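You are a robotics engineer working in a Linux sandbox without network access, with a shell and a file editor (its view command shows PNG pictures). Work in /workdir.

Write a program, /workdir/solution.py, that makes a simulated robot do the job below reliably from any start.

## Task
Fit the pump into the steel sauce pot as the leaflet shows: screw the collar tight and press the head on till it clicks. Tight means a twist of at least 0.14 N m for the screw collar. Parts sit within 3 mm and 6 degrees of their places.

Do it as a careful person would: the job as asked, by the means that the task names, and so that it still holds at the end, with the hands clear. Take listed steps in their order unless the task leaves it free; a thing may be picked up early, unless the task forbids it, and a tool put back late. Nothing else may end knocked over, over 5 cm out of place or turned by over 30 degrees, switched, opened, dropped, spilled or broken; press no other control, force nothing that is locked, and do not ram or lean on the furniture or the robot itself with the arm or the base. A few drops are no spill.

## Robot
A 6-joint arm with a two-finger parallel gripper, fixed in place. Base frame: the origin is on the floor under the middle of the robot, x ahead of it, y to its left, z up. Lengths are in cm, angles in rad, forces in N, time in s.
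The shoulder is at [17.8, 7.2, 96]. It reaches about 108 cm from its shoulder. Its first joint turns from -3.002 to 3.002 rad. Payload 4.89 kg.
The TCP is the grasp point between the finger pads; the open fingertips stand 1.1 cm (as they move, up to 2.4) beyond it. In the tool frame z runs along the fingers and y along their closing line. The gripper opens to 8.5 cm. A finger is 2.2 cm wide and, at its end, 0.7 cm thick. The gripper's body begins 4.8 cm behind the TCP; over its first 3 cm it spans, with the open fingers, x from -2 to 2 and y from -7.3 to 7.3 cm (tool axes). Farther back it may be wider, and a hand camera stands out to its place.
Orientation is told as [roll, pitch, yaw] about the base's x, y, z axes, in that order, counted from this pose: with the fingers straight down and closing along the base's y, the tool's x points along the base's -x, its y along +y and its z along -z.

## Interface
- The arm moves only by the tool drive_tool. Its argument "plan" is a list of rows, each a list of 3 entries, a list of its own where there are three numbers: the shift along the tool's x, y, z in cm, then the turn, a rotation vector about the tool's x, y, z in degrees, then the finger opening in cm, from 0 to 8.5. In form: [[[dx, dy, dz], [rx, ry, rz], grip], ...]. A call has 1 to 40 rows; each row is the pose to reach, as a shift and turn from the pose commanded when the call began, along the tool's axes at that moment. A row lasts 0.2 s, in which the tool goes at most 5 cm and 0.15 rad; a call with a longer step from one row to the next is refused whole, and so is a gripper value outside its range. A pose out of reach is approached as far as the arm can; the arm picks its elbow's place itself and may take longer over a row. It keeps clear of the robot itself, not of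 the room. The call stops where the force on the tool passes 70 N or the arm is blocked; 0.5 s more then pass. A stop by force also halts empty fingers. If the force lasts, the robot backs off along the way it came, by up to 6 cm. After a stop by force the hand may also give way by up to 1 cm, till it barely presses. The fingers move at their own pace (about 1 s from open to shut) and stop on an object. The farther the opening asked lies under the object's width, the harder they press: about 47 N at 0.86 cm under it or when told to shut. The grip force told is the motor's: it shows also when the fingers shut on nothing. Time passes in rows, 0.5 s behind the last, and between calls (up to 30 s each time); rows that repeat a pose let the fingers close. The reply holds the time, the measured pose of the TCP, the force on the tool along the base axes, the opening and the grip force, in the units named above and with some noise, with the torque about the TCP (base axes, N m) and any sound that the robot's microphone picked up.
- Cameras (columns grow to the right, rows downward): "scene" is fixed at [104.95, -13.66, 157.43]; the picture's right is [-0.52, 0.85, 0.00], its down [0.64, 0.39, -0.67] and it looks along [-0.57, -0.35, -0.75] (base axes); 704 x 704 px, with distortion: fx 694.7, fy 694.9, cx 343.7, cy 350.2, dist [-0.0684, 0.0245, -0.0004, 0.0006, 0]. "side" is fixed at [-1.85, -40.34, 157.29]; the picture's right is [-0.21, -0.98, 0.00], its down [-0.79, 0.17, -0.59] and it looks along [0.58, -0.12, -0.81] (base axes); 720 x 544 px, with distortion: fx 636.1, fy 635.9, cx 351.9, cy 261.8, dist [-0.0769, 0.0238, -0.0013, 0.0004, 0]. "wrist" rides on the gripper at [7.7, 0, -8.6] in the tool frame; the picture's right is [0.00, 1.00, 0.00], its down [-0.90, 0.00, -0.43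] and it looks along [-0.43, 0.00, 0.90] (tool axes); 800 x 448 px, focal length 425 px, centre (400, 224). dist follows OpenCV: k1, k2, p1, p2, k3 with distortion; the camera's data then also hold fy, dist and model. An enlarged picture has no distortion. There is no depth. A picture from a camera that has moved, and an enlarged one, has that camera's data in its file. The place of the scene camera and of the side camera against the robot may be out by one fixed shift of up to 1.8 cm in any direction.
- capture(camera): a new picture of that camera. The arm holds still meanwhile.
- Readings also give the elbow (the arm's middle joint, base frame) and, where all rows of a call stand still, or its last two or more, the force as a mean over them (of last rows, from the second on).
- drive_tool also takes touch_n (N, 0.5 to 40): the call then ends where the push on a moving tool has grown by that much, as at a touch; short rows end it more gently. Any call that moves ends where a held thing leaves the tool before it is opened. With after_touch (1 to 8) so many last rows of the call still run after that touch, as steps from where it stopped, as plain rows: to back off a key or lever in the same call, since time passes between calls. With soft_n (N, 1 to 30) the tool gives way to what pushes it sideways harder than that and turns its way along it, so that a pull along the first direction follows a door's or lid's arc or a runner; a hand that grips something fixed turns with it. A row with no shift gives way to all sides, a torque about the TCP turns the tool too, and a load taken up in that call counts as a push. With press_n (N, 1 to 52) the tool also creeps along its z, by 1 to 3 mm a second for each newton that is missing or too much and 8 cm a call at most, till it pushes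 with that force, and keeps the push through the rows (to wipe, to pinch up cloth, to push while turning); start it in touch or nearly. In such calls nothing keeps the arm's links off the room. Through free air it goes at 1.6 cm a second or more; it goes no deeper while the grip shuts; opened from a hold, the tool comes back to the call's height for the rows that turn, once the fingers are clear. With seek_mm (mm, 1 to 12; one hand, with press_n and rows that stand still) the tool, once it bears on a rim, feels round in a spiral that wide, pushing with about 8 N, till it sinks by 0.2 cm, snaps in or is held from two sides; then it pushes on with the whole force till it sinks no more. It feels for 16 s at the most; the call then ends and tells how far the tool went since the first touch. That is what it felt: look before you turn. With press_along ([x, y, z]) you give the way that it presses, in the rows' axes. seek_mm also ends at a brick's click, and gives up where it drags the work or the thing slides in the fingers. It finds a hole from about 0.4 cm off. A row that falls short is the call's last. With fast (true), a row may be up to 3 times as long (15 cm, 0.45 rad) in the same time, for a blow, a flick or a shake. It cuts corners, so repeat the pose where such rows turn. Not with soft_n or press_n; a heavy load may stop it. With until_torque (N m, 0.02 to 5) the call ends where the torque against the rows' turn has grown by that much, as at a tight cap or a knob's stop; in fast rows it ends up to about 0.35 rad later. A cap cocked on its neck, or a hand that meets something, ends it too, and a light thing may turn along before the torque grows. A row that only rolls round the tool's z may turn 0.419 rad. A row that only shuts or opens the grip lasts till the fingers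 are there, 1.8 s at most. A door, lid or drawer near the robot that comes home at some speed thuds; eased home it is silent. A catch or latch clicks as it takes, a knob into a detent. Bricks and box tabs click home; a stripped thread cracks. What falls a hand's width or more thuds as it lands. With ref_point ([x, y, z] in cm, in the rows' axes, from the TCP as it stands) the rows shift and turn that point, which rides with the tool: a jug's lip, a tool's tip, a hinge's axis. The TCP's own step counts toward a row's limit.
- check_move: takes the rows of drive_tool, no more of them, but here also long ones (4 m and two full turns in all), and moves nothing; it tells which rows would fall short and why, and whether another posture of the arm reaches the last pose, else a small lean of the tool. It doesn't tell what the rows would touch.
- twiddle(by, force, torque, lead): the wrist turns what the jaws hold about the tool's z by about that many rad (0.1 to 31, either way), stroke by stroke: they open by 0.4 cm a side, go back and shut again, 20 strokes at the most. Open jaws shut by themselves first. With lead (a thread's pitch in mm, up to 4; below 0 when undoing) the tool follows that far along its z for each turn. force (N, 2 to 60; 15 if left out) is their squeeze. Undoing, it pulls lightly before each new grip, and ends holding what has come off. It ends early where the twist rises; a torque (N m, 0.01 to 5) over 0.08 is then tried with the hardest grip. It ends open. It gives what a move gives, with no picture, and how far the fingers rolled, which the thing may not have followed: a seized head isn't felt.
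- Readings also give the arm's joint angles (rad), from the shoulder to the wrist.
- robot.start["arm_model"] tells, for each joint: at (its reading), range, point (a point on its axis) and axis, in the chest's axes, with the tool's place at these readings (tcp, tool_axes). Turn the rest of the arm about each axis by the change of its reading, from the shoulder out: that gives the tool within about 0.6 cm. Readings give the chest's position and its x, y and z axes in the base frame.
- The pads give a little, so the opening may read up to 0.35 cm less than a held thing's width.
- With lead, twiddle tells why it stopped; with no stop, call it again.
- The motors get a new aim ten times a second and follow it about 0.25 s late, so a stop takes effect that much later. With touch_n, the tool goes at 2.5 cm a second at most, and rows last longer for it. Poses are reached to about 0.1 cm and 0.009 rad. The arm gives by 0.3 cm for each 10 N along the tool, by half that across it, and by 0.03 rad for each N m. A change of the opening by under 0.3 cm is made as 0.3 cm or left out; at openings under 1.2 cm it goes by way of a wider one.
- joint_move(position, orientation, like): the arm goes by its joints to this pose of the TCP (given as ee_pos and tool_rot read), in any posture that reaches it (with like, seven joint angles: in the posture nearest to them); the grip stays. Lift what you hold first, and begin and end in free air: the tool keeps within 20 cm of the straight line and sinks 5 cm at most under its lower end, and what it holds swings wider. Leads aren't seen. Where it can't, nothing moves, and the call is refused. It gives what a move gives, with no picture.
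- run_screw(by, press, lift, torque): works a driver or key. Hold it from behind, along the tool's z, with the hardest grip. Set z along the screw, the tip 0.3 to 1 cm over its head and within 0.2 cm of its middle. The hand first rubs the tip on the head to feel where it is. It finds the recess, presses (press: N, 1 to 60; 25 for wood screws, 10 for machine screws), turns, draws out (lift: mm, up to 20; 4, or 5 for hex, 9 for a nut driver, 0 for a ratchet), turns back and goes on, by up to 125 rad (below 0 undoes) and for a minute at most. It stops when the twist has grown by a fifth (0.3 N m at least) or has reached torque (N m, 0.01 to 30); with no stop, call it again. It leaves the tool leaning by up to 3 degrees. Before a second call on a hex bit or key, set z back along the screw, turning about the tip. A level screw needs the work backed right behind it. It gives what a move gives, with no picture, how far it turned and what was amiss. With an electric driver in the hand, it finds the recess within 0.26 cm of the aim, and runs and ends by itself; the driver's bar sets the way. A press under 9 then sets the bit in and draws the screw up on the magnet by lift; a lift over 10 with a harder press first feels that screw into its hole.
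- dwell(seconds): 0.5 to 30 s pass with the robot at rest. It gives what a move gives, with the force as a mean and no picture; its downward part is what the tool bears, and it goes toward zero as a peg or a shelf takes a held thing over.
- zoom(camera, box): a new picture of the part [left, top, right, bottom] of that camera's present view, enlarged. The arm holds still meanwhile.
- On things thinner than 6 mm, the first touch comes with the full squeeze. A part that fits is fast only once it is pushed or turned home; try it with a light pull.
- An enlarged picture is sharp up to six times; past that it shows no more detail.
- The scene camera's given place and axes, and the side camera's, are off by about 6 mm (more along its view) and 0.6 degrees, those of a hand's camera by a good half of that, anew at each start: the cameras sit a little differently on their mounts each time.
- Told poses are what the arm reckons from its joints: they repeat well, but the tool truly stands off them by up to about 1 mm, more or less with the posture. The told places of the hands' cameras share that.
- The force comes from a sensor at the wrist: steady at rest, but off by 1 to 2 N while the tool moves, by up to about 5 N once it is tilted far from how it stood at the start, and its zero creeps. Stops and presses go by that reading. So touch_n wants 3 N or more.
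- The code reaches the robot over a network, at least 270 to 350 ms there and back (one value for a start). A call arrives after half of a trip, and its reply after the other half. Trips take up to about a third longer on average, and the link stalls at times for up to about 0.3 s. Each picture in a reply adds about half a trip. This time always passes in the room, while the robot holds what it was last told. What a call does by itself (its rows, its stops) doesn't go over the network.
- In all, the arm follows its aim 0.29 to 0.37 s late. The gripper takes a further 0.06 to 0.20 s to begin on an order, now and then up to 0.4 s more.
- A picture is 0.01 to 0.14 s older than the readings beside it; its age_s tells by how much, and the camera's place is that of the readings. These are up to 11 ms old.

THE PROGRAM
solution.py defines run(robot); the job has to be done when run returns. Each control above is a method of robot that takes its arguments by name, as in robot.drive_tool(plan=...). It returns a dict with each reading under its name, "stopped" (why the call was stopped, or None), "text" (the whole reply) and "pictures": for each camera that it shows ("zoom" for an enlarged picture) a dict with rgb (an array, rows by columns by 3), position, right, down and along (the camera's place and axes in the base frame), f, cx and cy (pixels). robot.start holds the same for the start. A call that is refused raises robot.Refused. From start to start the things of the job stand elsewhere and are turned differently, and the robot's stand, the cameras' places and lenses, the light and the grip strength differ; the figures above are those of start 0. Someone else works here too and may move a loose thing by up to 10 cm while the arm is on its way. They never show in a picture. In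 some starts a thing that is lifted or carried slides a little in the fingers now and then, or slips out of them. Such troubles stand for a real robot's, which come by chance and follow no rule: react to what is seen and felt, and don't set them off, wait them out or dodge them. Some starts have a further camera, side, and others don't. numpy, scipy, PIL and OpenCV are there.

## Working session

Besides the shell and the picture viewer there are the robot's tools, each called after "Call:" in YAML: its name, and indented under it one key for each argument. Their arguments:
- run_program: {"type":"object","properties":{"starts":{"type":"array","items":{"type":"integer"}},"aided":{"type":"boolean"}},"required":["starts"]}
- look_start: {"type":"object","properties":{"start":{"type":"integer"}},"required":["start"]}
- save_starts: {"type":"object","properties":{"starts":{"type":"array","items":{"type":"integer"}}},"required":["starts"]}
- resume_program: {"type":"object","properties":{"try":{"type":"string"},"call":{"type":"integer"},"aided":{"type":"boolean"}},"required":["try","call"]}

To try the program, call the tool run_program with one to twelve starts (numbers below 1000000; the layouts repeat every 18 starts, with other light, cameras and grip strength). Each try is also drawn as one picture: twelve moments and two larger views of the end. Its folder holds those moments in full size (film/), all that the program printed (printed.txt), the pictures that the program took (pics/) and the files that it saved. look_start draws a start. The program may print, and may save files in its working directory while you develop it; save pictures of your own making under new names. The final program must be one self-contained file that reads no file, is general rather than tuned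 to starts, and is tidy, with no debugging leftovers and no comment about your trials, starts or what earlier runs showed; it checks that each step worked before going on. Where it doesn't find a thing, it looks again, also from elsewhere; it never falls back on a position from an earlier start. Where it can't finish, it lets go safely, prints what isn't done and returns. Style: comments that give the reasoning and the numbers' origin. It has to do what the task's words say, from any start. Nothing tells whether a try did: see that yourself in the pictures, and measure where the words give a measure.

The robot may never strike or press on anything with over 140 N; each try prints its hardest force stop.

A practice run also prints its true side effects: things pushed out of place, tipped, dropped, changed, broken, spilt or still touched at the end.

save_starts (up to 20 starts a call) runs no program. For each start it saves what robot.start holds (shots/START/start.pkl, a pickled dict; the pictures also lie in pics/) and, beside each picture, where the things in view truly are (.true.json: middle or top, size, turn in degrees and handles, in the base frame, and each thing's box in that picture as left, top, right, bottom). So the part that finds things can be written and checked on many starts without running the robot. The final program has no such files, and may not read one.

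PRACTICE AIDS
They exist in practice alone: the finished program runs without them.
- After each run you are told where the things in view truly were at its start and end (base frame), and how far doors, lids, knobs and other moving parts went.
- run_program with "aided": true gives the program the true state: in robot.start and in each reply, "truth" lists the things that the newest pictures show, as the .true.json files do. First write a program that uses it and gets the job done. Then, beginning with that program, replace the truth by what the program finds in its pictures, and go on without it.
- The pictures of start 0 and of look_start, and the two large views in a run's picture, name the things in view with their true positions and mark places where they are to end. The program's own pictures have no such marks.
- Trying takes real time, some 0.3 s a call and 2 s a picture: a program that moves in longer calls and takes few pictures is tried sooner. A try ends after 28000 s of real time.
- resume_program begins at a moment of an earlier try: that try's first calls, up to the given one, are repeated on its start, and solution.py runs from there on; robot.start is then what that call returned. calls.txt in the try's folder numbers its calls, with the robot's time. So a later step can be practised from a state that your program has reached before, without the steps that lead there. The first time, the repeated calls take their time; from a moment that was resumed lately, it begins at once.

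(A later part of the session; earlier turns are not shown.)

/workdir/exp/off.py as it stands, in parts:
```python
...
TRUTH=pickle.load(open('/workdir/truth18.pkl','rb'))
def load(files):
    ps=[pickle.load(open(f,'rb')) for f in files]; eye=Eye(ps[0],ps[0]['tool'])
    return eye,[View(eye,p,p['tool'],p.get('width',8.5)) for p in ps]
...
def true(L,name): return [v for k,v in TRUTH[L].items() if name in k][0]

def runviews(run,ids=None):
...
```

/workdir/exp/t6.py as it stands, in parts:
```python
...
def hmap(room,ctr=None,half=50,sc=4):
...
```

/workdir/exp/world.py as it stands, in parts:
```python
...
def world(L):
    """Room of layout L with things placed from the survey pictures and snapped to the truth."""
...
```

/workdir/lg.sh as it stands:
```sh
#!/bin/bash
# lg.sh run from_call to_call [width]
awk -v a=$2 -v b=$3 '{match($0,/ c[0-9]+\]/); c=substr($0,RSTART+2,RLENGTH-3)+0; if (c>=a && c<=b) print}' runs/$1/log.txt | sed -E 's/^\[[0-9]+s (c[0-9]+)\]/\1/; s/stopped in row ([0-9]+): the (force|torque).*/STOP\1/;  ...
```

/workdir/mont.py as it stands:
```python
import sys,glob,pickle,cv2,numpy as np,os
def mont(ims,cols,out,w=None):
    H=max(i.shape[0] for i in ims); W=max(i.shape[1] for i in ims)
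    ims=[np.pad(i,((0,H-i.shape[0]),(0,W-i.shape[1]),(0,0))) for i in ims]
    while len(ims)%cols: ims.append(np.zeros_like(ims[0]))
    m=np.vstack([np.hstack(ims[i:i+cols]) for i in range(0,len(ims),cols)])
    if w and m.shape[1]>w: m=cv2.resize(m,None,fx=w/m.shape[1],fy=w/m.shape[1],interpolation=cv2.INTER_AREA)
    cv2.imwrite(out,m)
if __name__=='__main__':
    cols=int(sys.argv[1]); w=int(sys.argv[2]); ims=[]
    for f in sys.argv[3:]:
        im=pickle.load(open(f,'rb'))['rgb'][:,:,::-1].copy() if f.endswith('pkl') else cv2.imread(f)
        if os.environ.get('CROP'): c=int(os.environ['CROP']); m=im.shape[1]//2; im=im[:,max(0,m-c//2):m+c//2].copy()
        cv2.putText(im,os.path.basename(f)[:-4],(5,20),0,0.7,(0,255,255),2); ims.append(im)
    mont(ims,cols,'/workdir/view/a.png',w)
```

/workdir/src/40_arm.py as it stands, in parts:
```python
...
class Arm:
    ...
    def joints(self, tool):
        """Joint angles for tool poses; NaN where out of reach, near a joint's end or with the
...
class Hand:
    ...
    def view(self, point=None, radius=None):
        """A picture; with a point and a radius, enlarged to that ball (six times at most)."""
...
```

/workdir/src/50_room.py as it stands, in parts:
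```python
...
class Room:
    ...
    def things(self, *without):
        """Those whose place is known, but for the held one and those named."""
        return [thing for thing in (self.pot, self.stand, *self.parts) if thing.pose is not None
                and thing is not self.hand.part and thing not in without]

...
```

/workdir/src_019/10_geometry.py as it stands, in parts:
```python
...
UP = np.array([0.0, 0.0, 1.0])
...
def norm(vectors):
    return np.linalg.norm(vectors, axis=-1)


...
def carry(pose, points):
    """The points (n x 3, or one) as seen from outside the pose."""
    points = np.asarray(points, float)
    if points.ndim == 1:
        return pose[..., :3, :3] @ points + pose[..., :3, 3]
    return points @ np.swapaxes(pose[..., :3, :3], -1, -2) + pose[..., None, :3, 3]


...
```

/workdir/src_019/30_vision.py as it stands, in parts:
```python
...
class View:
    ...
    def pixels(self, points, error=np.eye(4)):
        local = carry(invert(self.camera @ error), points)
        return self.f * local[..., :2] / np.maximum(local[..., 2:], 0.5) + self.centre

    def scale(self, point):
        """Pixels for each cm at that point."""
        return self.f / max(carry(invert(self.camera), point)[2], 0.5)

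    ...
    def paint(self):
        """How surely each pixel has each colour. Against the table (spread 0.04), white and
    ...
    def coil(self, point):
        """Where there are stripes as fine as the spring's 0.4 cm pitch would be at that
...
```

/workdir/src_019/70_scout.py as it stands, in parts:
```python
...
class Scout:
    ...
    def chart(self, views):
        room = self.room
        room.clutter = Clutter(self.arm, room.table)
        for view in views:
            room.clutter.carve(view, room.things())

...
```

```bash
cd /workdir && ./lg.sh 024_start112 84 124 | grep -v -E "fit (pot|stand)" | cut -c1-150; echo; ./lg.sh 024_start117 100 146 | grep -v -E "fit (pot|stand)"| cut -c1-150
```

```text
c84 > insert spring
c84 > sight spring 2.79
c86 drive 25 {} [45.3, -51.97, 97.9] F [-0.39, -0.59, 1.05] Mz 0.04 w 0.6 q7 -1.19 INJECTED DROP
c86 !! Setback('the spring slipped out of the fingers')
c86 > back_off
c88 > fit spring
c88 > confirm spring
c88 > spring_inside
c91 = 0.62 cpu1
c91 = False cpu1
c91 > survey
c101 > take_stock .
c101 find stand [32, 33, 34, 35, 36] [(1.3, 1, [62.0, -33.5, 74.4]), (0.36, 1, [47.2, -47.5, 74.4])]
c101 find collar [32, 33, 34, 35, 36] [(0.98, 3, [32.4, -38.1, 75.6]), (0.75, 3, [20.7, -50.8, 76.4])]
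c101 find head [32, 33, 34, 35, 36] [(1.06, 4, [20.1, -50.9, 75.8]), (0.37, 4, [66.7, -93.3, 75.8]), (0.37, 4, [40.3, -73.9, 75.8])]
c101 find plunger [32, 33, 34, 35, 36] [(1.06, 1, [47.3, -31.1, 76.5]), (0.62, 1, [60.7, -73.3, 74.7]), (0.52, 1, [56.8, -73.0, 74.7])]
c101 find spring [32, 33, 34, 35, 36] [(0.58, 2, [63.1, -73.5, 74.7]), (0.46, 2, [47.2, -31.1, 75.6]), (0.45, 2, [56.3, -55.5, 75.6])]
c101 > examine spring <[47.17 -31.12 73.85] tilt0.0 yaw0>
c103 find spring [37] [(0.38, 2, [46.6, -31.5, 74.7])]
c105 find spring [37, 38] [(0.47, 2, [47.3, -31.0, 75.6]), (0.38, 2, [50.8, -31.8, 74.7])]
c105 fit spring v[37, 38] q0.73 w29 <[47.47 -31.28 73.49] tilt7.7 yaw3> moved [0.31 -0.03 -0.37] E [-1.6 20.32 -11.72] tilt 0 
c105 fit spring v[37, 38] q0.43 w-12 <[49.92 -31.43 74.73] tilt84.0 yaw173> moved [0.02 -0.01 0.26] E [-1.05 20.2 -12.08] tilt 0 
c105 fit spring v[37, 38] q0.71 w26 <[47.47 -31.29 73.5] tilt7.8 yaw7> moved [0.01 -0. 0.] E [-1.59 20.32 -11.72] tilt 0 
c105 fit spring v[37, 38] q0.71 w26 <[47.47 -31.29 73.5] tilt7.8 yaw7> moved [0.01 -0. 0.] E [-1.59 20.32 -11.72] tilt 0 
c105 fit spring v[37, 38] q0.53 w3 <[47.7 -31.02 73.85] tilt0.0 yaw6> moved [0.1 0.06 0.] E [-1.5 20.38 -11.35] tilt 0 
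c105 fit plunger v[37, 38] q0.80 w109 <[47.37 -31.15 73.9] tilt0.3 yaw-5> moved [0.05 -0.07 -0.] E [0.06 -0.04 -0.12] tilt 0 
c105 fit plunger v[37, 38] q0.79 w108 <[47.37 -31.14 73.9] tilt0.3 yaw-1> moved [0. -0. -0.] E [0.06 -0.04 -0.13] tilt 0 
c105 fit plunger v[37, 38] q0.79 w108 <[47.37 -31.14 73.9] tilt0.3 yaw-1> moved [0. -0. -0.] E [0.06 -0.04 -0.13] tilt 0 
c105 fit plunger v[37, 38] q0.79 w107 <[47.36 -31.14 73.91] tilt0.0 yaw-5> moved [-0. 0. 0.] E [0.06 -0.04 -0.12] tilt 0 
c105 = True cpu2
c105 > pick spring
c105 = (<[47.47 -31.28 73.49] tilt7.7 yaw-122>,<[-1.25 0.46 4.58] tilt155.0 yaw160>,1.56,1.30) cpu2
c105 > take spring <[47.47 -31.28 73.49] tilt7.7 yaw-122> <[-1.25 0.46 4.58] tilt155.0 yaw160> 1.56 1.30
c107 fit spring v[39] q0.44 w-4 <[47.03 -31.55 73.49] tilt7.7 yaw-122> moved [-0.45 -0.27 0.] E [-2.04 20.05 -11.72] tilt 0 
c110 drive 12 {'touch_n': 4.0} [48.45, -30.22, 77.84] F [-0.3, -2.0, -0.2] Mz -0.11 w 2.88 q7 1.888 
c111 !! Setback("the fingers didn't close on the spring")
c111 > back_off
c113 > fit spring
c113 > examine spring <[47.03 -31.55 73.49] tilt7.7 yaw-122>
c115 find spring [40] [(0.39, 2, [45.1, -31.0, 75.6]), (0.38, 1, [48.8, -24.1, 74.7])]
c117 find spring [40, 41] [(0.42, 2, [47.3, -31.3, 75.6]), (0.4, 1, [48.8, -24.1, 74.7]), (0.39, 2, [50.6, -29.5, 74.7])]
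c117 fit spring v[40, 41] q0.57 w10 <[47.38 -31.5 73.83] tilt2.6 yaw-1> moved [0.04 -0.25 -0.01] E [-1.82 19.82 -11.37] tilt 0 
c117 fit spring v[40, 41] q0.39 w-22 <[48.19 -31.75 74.84] tilt91.0 yaw55> moved [-0.06 -0.12 0.14] E [-2.76 20.09 -12.19] tilt 0 
c117 fit spring v[40, 41] q0.57 w9 <[47.38 -31.49 73.83] tilt3.3 yaw1> moved [-0.01 -0.01 -0.] E [-1.83 19.81 -11.37] tilt 0 
c117 fit spring v[40, 41] q0.57 w9 <[47.38 -31.49 73.83] tilt3.3 yaw1> moved [-0.01 -0.01 -0.] E [-1.83 19.81 -11.37] tilt 0 
c117 fit spring v[40, 41] q0.56 w7 <[47.38 -31.55 73.85] tilt0.0 yaw-2> moved [-0. 0.04 0.] E [-1.82 19.85 -11.35] tilt 0 
c117 fit plunger v[40, 41] q0.77 w95 <[47.32 -31.44 74.06] tilt1.5 yaw-2> moved [-0.11 -0.3 0.16] E [-0.07 -0.03 0.04] tilt 0 
c117 fit plunger v[40, 41] q0.76 w93 <[47.32 -31.44 74.06] tilt1.5 yaw-0> moved [-0. -0. 0.] E [-0.07 -0.03 0.04] tilt 0 
c117 fit plunger v[40, 41] q0.76 w93 <[47.32 -31.44 74.06] tilt1.5 yaw-0> moved [-0. -0. 0.] E [-0.07 -0.03 0.04] tilt 0 
c117 fit plunger v[40, 41] q0.65 w53 <[47.25 -31.42 73.91] tilt0.0 yaw-3> moved [-0. 0.02 0.] E [-0.05 -0.02 -0.12] tilt 0 
c117 = True cpu2
c117 > pick spring
c117 = (<[47.38 -31.55 73.85] tilt0.0 yaw-92>,<[0. 1.44 4.52] tilt144.0 yaw90>,1.56,1.30) cpu2
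c117 > take spring <[47.38 -31.55 73.85] tilt0.0 yaw-92> <[0. 1.44 4.52] tilt144.0 yaw90> 1.56 1.30
c119 fit spring v[42] q0.61 w10 <[47.42 -31.59 73.85] tilt0.0 yaw-92> moved [0.04 -0.04 0.] E [-1.78 19.81 -11.35] tilt 0 
c122 drive 12 {'touch_n': 4.0} [48.85, -31.62, 78.46] F [-0.7, -2.0, 0.6] Mz -0.18 w 2.84 q7 2.552 
c123 !! Setback("the fingers didn't close on the spring")
c123 > back_off

c102 fit spring v[34] q0.72 w15 <[30.6 -55.28 93.16] tilt31.2 yaw82> moved [-0.05 -0.05 0.05] E [-0.05 -0.07 0.] tilt 31 
c102 fit spring v[34] q0.73 w16 <[30.57 -55.33 93.17] tilt29.9 yaw81> moved [-0.06 -0.04 0.08] E [-0.06 -0.05 0.03] tilt 31 
c102 fit barrel v[33] q0.59 w18 <[25.33 -53.44 77.04] tilt0.1 yaw60> moved [-0.01 -0.01 0.] E [-0.06 -0.14 0.04] tilt 0 
c102 = [25.34 -53.45 88.24] cpu1
c104 drive 11 {} [25.93, -51.84, 94.04] F [-0.23, -0.58, 1.93] Mz 0.04 w 0.75 q7 0.524 thud INJECTED DROP
c104 !! Setback('the spring slipped out of the fingers')
c104 > back_off
c106 > fit spring
c106 > confirm spring
c106 > spring_inside
c109 = 0.55 cpu1
c109 = False cpu1
c109 > survey
c119 > take_stock .
c119 find stand [37, 38, 39, 40, 41] [(1.14, 1, [47.7, -45.7, 74.5])]
c119 find collar [37, 38, 39, 40, 41] [(1.13, 3, [27.7, -73.7, 75.7]), (0.92, 3, [41.8, -61.9, 76.5]), (0.38, 3, [56.7, -73.8, 76.5])]
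c119 find head [37, 38, 39, 40, 41] [(1.35, 4, [42.2, -62.3, 75.9]), (0.49, 4, [53.2, -51.8, 75.6]), (0.39, 4, [56.6, -74.2, 75.2])]
c119 find plunger [37, 38, 39, 40, 41] [(1.39, 1, [53.9, -52.5, 74.8]), (0.63, 2, [54.4, -74.5, 74.8]), (0.47, 1, [40.1, -86.3, 74.8])]
c119 find spring [37, 38, 39, 40, 41] [(0.65, 2, [56.2, -73.2, 74.8]), (0.62, 1, [54.9, -54.4, 74.8]), (0.51, 2, [53.5, -51.6, 74.8])]
c119 > examine spring <[54.76 -74.26 74.76] tilt90.0 yaw-144>
c121 find spring [42] [(0.44, 1, [57.8, -73.3, 74.8]), (0.43, 1, [52.5, -76.3, 74.8])]
c123 find spring [42, 43] [(0.56, 2, [56.3, -73.3, 74.8]), (0.48, 1, [52.5, -76.3, 74.8]), (0.42, 2, [69.5, -78.7, 74.8])]
c123 fit spring v[42, 43] q0.47 w-8 <[54.57 -74.42 75.01] tilt89.5 yaw124> moved [-0.31 0.06 0.26] E [28.06 -52.78 74.23] tilt 90 
c123 fit spring v[42, 43] q0.42 w-20 <[57.28 -72.41 74.14] tilt13.9 yaw-3> moved [-0.16 0.1 0.14] E [29.05 -52.19 75.09] tilt 90 
c123 fit spring v[42, 43] q0.47 w-9 <[54.57 -74.43 75.01] tilt89.2 yaw124> moved [-0. -0.01 0.] E [28.06 -52.79 74.23] tilt 90 
c123 fit spring v[42, 43] q0.47 w-9 <[54.57 -74.43 75.01] tilt89.2 yaw124> moved [-0. -0.01 0.] E [28.06 -52.79 74.23] tilt 90 
c123 fit spring v[42, 43] q0.44 w-17 <[54.84 -74.4 74.76] tilt90.0 yaw129> moved [0.29 0.01 0.] E [28.35 -52.77 73.96] tilt 90 
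c123 fit spring v[42, 43] q0.51 w2 <[51.11 -77.43 74.5] tilt93.2 yaw-82> moved [0.01 -0.01 -0.36] E [24.63 -55.84 73.6] tilt 90 
c123 fit spring v[42, 43] q0.51 w3 <[51.12 -77.43 74.5] tilt93.3 yaw-70> moved [0.01 0. -0.01] E [24.64 -55.84 73.59] tilt 90 
c123 fit spring v[42, 43] q0.51 w2 <[51.1 -77.44 74.51] tilt93.3 yaw-93> moved [-0.02 -0.01 0.01] E [24.63 -55.84 73.6] tilt 90 
c123 fit spring v[42, 43] q0.41 w-24 <[50.95 -77.55 74.76] tilt90.0 yaw-45> moved [-0.33 0.07 0.] E [24.32 -55.77 73.96] tilt 90 
c125 find spring [43, 44] [(0.56, 2, [56.3, -73.3, 74.8]), (0.48, 1, [52.4, -76.4, 74.8]), (0.42, 2, [69.2, -78.5, 74.8])]
c125 fit spring v[43, 44] q0.46 w-10 <[54.8 -74.37 74.88] tilt90.6 yaw-64> moved [-0.06 0.1 0.1] E [28.31 -52.75 74.06] tilt 90 
c125 fit spring v[43, 44] q0.42 w-19 <[57.25 -72.38 74.14] tilt13.9 yaw-3> moved [-0.17 0.1 0.15] E [29.04 -52.18 75.09] tilt 90 
c125 fit spring v[43, 44] q0.46 w-10 <[54.81 -74.38 74.86] tilt90.1 yaw130> moved [0. -0. -0.] E [28.32 -52.75 74.06] tilt 90 
c125 fit spring v[43, 44] q0.46 w-10 <[54.81 -74.38 74.86] tilt90.1 yaw130> moved [0. -0. -0.] E [28.32 -52.75 74.06] tilt 90 
c125 fit spring v[43, 44] q0.45 w-14 <[54.85 -74.41 74.76] tilt90.0 yaw-51> moved [0.05 -0.04 0.] E [28.36 -52.78 73.96] tilt 90 
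c125 fit spring v[43, 44] q0.51 w2 <[51.15 -77.46 74.46] tilt93.0 yaw-87> moved [0.14 0.04 -0.4] E [24.67 -55.86 73.56] tilt 90 
c125 fit spring v[43, 44] q0.50 w1 <[51.15 -77.44 74.46] tilt93.2 yaw-83> moved [0.01 0.01 -0.] E [24.68 -55.85 73.56] tilt 90 
c125 fit spring v[43, 44] q0.50 w1 <[51.15 -77.44 74.46] tilt93.2 yaw-83> moved [0.01 0.01 -0.] E [24.68 -55.85 73.56] tilt 90 
c125 fit spring v[43, 44] q0.37 w-34 <[51. -77.52 74.76] tilt90.0 yaw-51> moved [-0.16 -0.03 0.] E [24.51 -55.89 73.96] tilt 90 
c128 find spring [44, 45] [(0.52, 1, [53.1, -75.8, 74.8]), (0.51, 1, [56.2, -73.4, 74.8]), (0.43, 1, [50.4, -78.0, 74.8])]
c128 fit spring v[44, 45] q0.48 w-7 <[51.68 -77. 74.37] tilt96.7 yaw-118> moved [-0.05 -0.06 -0.61] E [25.18 -55.39 73.36] tilt 90 
c128 fit spring v[44, 45] q0.48 w-7 <[51.69 -77. 74.37] tilt97.7 yaw-168> moved [0. 0. -0.03] E [25.19 -55.39 73.33] tilt 90 
c128 fit spring v[44, 45] q0.48 w-7 <[51.69 -77. 74.37] tilt97.7 yaw-168> moved [0. 0. -0.03] E [25.19 -55.39 73.33] tilt 90 
c128 fit spring v[44, 45] q0.47 w-8 <[54.55 -74.49 75.02] tilt90.3 yaw-71> moved [-0.29 -0.02 0.25] E [28.06 -52.87 74.21] tilt 90 
c128 fit spring v[44, 45] q0.47 w-7 <[54.55 -74.5 74.98] tilt89.2 yaw10> moved [-0. -0. -0.] E [28.05 -52.87 74.21] tilt 90 
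c128 fit spring v[44, 45] q0.46 w-10 <[54.55 -74.49 75.03] tilt90.6 yaw-151> moved [0. 0. 0.] E [28.05 -52.87 74.21] tilt 90 
c128 fit spring v[44, 45] q0.44 w-15 <[54.55 -74.59 74.76] tilt90.0 yaw-51> moved [-0.01 -0.09 0.] E [28.05 -52.95 73.96] tilt 90 
c128 = False cpu6
c128 > examine spring <[55.79 -55.97 74.76] tilt90.0 yaw-60>
c130 find spring [46] []
c130 find spring [46] []
c132 find spring [46, 47] [(0.42, 1, [54.9, -54.3, 74.8]), (0.38, 1, [53.6, -51.6, 74.8])]
c132 fit spring v[46, 47] q0.65 w35 <[55.65 -56.04 74.12] tilt85.7 yaw160> moved [-0.09 -0.17 -0.51] E [26.95 -33.93 73.45] tilt 90 
c132 fit spring v[46, 47] q0.66 w36 <[55.64 -56.04 74.1] tilt85.3 yaw122> moved [-0. -0. -0.] E [26.95 -33.93 73.45] tilt 90 
c132 fit spring v[46, 47] q0.66 w36 <[55.64 -56.04 74.1] tilt85.2 yaw69> moved [-0. 0. -0.] E [26.95 -33.93 73.44] tilt 90 
c132 fit plunger v[46, 47] q0.85 w131 <[52.79 -50.11 75.01] tilt93.6 yaw62> moved [0.08 0.1 0.02] E [0.04 -0.15 0.] tilt 95 
c132 fit plunger v[46, 47] q0.79 w107 <[52.8 -50.12 75.04] tilt94.8 yaw71> moved [0. -0. 0.] E [0.04 -0.15 -0.03] tilt 95 
c132 fit head v[46, 47] q0.88 w154 <[42.06 -61.44 74.15] tilt2.5 yaw-80> moved [-0.03 0.12 0.13] E [0.13 -0.03 0.14] tilt 0 
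c132 fit head v[46, 47] q0.79 w125 <[41.93 -61.54 74.] tilt0.0 yaw-79> moved [-0.07 -0.03 0.] E [0.08 -0.07 0.05] tilt 0 
c132 = True cpu2
c132 > pick spring
c132 > slide_clear spring
c132 !! Setback('there is no room to take the spring')
c132 > back_off
c134 > fit spring
c134 > examine spring <[55.64 -56.04 74.1] tilt85.3 yaw122>
c136 find spring [48] [(0.35, 1, [55.0, -54.2, 74.8])]
c138 find spring [48, 49] [(0.43, 1, [55.0, -54.3, 74.8]), (0.4, 1, [53.6, -51.5, 74.8])]
c138 fit spring v[48, 49] q0.81 w80 <[55.71 -55.89 74.37] tilt87.0 yaw76> moved [-0.05 0.07 -0.3] E [27.01 -33.78 73.67] tilt 90 
c138 fit spring v[48, 49] q0.65 w36 <[55.83 -55.77 74.76] tilt90.0 yaw27> moved [0.1 0.11 0.] E [27.11 -33.67 73.96] tilt 90 
c138 fit plunger v[48, 49] q0.80 w90 <[52.78 -50.12 75.01] tilt93.8 yaw70> moved [-0.02 -0. 0.01] E [0.02 -0.15 -0.] tilt 95 
c138 fit plunger v[48, 49] q0.80 w83 <[52.78 -50.12 75.04] tilt94.8 yaw76> moved [0.01 0. 0.] E [0.03 -0.15 -0.03] tilt 95 
c138 fit head v[48, 49] q0.84 w145 <[42.02 -61.5 74.12] tilt1.3 yaw-79> moved [0.06 0.01 0.11] E [0.15 -0.05 0.16] tilt 0 
c138 fit head v[48, 49] q0.73 w101 <[41.91 -61.54 74.] tilt0.0 yaw-78> moved [-0.07 -0.02 0.] E [0.08 -0.07 0.05] tilt 0 
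c138 = True cpu1
c138 > pick spring
c138 = (<[54.11 -52.67 74.56] tilt93.0 yaw-64>,<[2.14 0. 1.8] tilt90.0 yaw0>,1.56,1.30) cpu1
c138 > take spring <[54.11 -52.67 74.56] tilt93.0 yaw-64> <[2.14 0. 1.8] tilt90.0 yaw0> 1.56 1.30
c140 fit spring v[50] q0.75 w29 <[54.17 -52.62 74.56] tilt93.0 yaw-63> moved [0.08 0.05 0.] E [27.09 -33.73 73.67] tilt 90 
c143 drive 12 {'touch_n': 4.0} [54.99, -54.32, 76.67] F [-0.7, 0.3, 0.7] Mz -0.02 w 2.92 q7 0.077 
c144 !! Setback("the fingers didn't close on the spring")
c144 > back_off
c146 > fit spring
c146 > examine spring <[54.17 -52.62 74.56] tilt93.0 yaw-63>
```

```bash
cd /workdir && grep -E "> examine (spring|plunger)" runs/024_start114/log.txt | tail -1; grep -E "> examine (spring|plunger)" runs/024_start119/log.txt | tail -1; cd exp; cat t6.py | head -12; cat > rw.py <<'E'
from world import *
from t6 import hmap
def runworld(run,last):
    """The room as the run knew it after that view."""
    room,sc,pl,_=world(int(run.split('start')[1])%18); eye,V,st=runviews(run,range(1,last+1)); room.table=st['table']; room.hand.eye=eye
    for t in room.things():
        f=[r for r in st['fits'] if r['name']==t.name and max(r['views'])<=last and r['q']>.55 and not r['held']]
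        if f: t.pose=f[-1]['pose']
        if t in room.parts and norm((t.centre-room.pot.centre)[:2])<1: t.fitted=True
    sc.chart([v for v in V.values() if v.f<430]); h=room.hand; h.pose=V[last].tool; h.joints=h.arm.joints(h.pose)
    return room,sc,pl,V
if __name__=='__main__':
    out=[]
    for a in sys.argv[1:]:
        run,n=a.split(':'); n=int(n); room,sc,pl,V=runworld(run,n); out+=[cv2.resize(hmap(room,half=45,sc=5),(448,448)),V[n-1].rgb[:,176:624,::-1],V[n].rgb[:,176:624,::-1]]
    mont(out,3,'/workdir/view/a.png',1200)
E
python rw.py 024_start114:59 024_start119:50
```

```text
[404s c161]    > examine spring <[ 69.34 -73.39  74.77] tilt90.0 yaw61>
[397s c145]    > examine plunger <[52.64 48.42 75.08] tilt94.8 yaw172>
from world import *
def hmap(room,ctr=None,half=50,sc=4):
    c=room.clutter; c.distance(np.zeros((1,3))); h=(c.field<=0).sum(0)*2
    im=cv2.applyColorMap(np.clip(h*7,0,255).astype(np.uint8),cv2.COLORMAP_JET); im[h==0]=(90,90,90); im[(h==0)&c.bare]=(200,200,200)
    im[abs(c.table_inset(c.cells))<1.1]=(0,255,255)
    im=cv2.resize(im,None,fx=sc,fy=sc,interpolation=cv2.INTER_NEAREST)
    px=lambda p:(p-c.corner)[...,:2]*sc+sc/2
    for t in room.things(): im[fill(im.shape[:2],[px(hh) for hh in t.hulls(t.pose)])>0]={'barrel':(255,255,255),'stand':(0,160,0),'pot':(40,40,40)}.get(t.name,(200,0,200))
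    cv2.circle(im,tuple(map(int,px(room.arm.shoulder))),10,(0,0,0),2)
    m=px(room.pot.centre if ctr is None else ctr)
    return cv2.getRectSubPix(im,(2*half*sc,2*half*sc),tuple(map(float,m)))[::-1].copy()
if __name__=='__main__':
```

View /workdir/view/a.png

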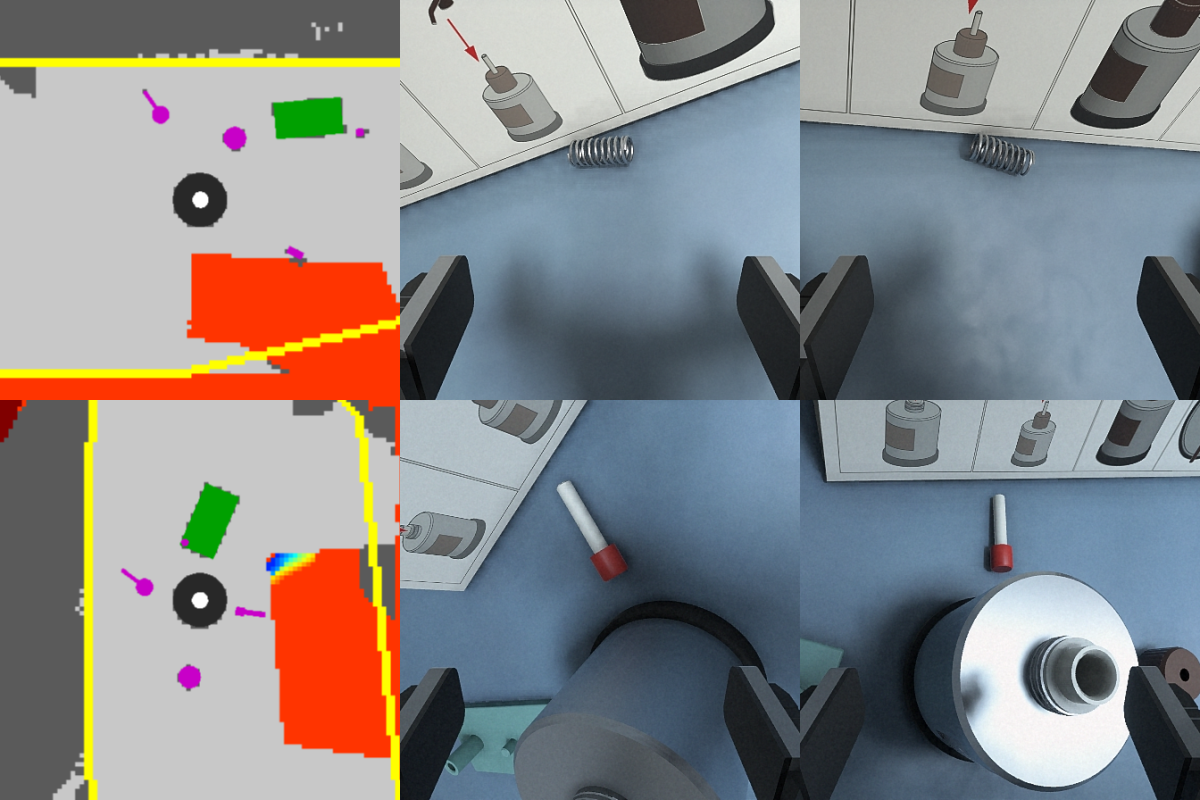

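```bash
cd /workdir/exp && python - <<'E'
from off import *
for L in range(18):
    print(L,[(k[:8],v['centre'],v['size'],v.get('yaw'),v.get('tilt')) for k,v in TRUTH[L].items() if 'leaf' in k], true(L,'pot')['centre'][:2])
ims=[]
for L in (6,11):
    S=pickle.load(open(f'/workdir/shots/{L}/start.pkl','rb')); ims.append(cv2.resize(S['pictures']['scene']['rgb'][:,:,::-1],(600,600)))
mont(ims,2,'/workdir/view/a.png',1200)
E
```

```text
0 [] [50.3, -47.6]
1 [] [52.8, -40.6]
2 [] [47.6, -43.7]
3 [] [58.7, -51.3]
4 [] [45.4, -48.5]
5 [] [37.9, 56.0]
6 [] [46.3, -60.5]
7 [('leaflet', [72.3, 40.8, 87.3], [42.0, 19.3, 26.5], -72.0, 0)] [31.6, 47.2]
8 [] [51.4, 43.1]
9 [] [25.3, -53.3]
10 [] [62.6, -42.0]
11 [('leaflet', [71.0, 40.8, 87.3], [42.0, 19.3, 26.5], -85.0, 0)] [44.4, 50.9]
12 [] [31.5, 43.3]
13 [] [53.1, 63.5]
14 [] [40.8, -57.7]
15 [('leaflet', [72.3, 61.5, 87.3], [42.0, 19.3, 26.5], -95.0, 0)] [31.5, 43.4]
16 [] [40.8, 52.1]
17 [] [51.6, 52.1]
```

View /workdir/view/a.png

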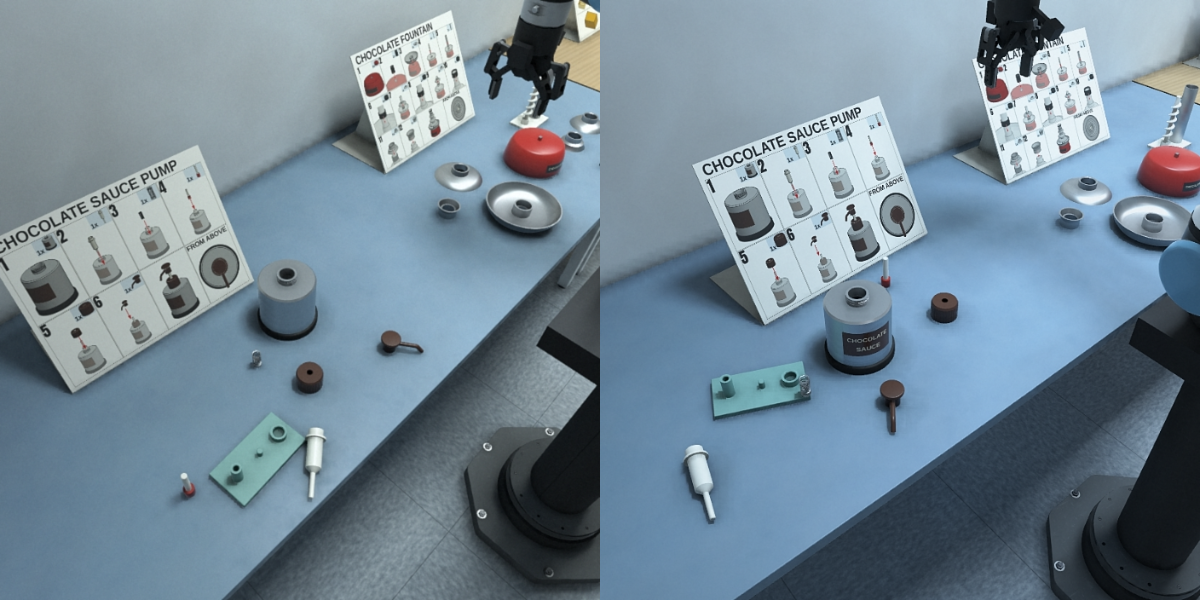

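```bash
cd /workdir/exp && cat > t23.py <<'E'
from off import *
out=[]
for run,n,sc,ins in pickle.load(open('springs.pkl','rb')):
    if run[-3:] not in('112','116','118'): continue
    ids=[n-1,n+1 if run[-3:]=='112' else n+8]
    eye,V,st=runviews(run,ids); pot=[r for r in st['fits'] if r['name']=='pot' and r['q']>.6][-1]['pose']; c=carry(pot,11.2*UP)
    for k in ids:
        v=V[k]; s=300/(15*v.scale(c)); m=v.pixels(c); M=np.array([[s,0,150-s*m[0]],[0,s,150-s*m[1]]])
        w=lambda im: cv2.warpAffine(im,M,(300,300))
        out+=[w(v.rgb[:,:,::-1].copy()),w((cv2.merge([v.paint['table'],v.coil(c),v.paint['brown']])*255).astype(np.uint8))]
mont(out,4,'/workdir/view/a.png',1000)
E
python t23.py
```

```text
(no output)
```

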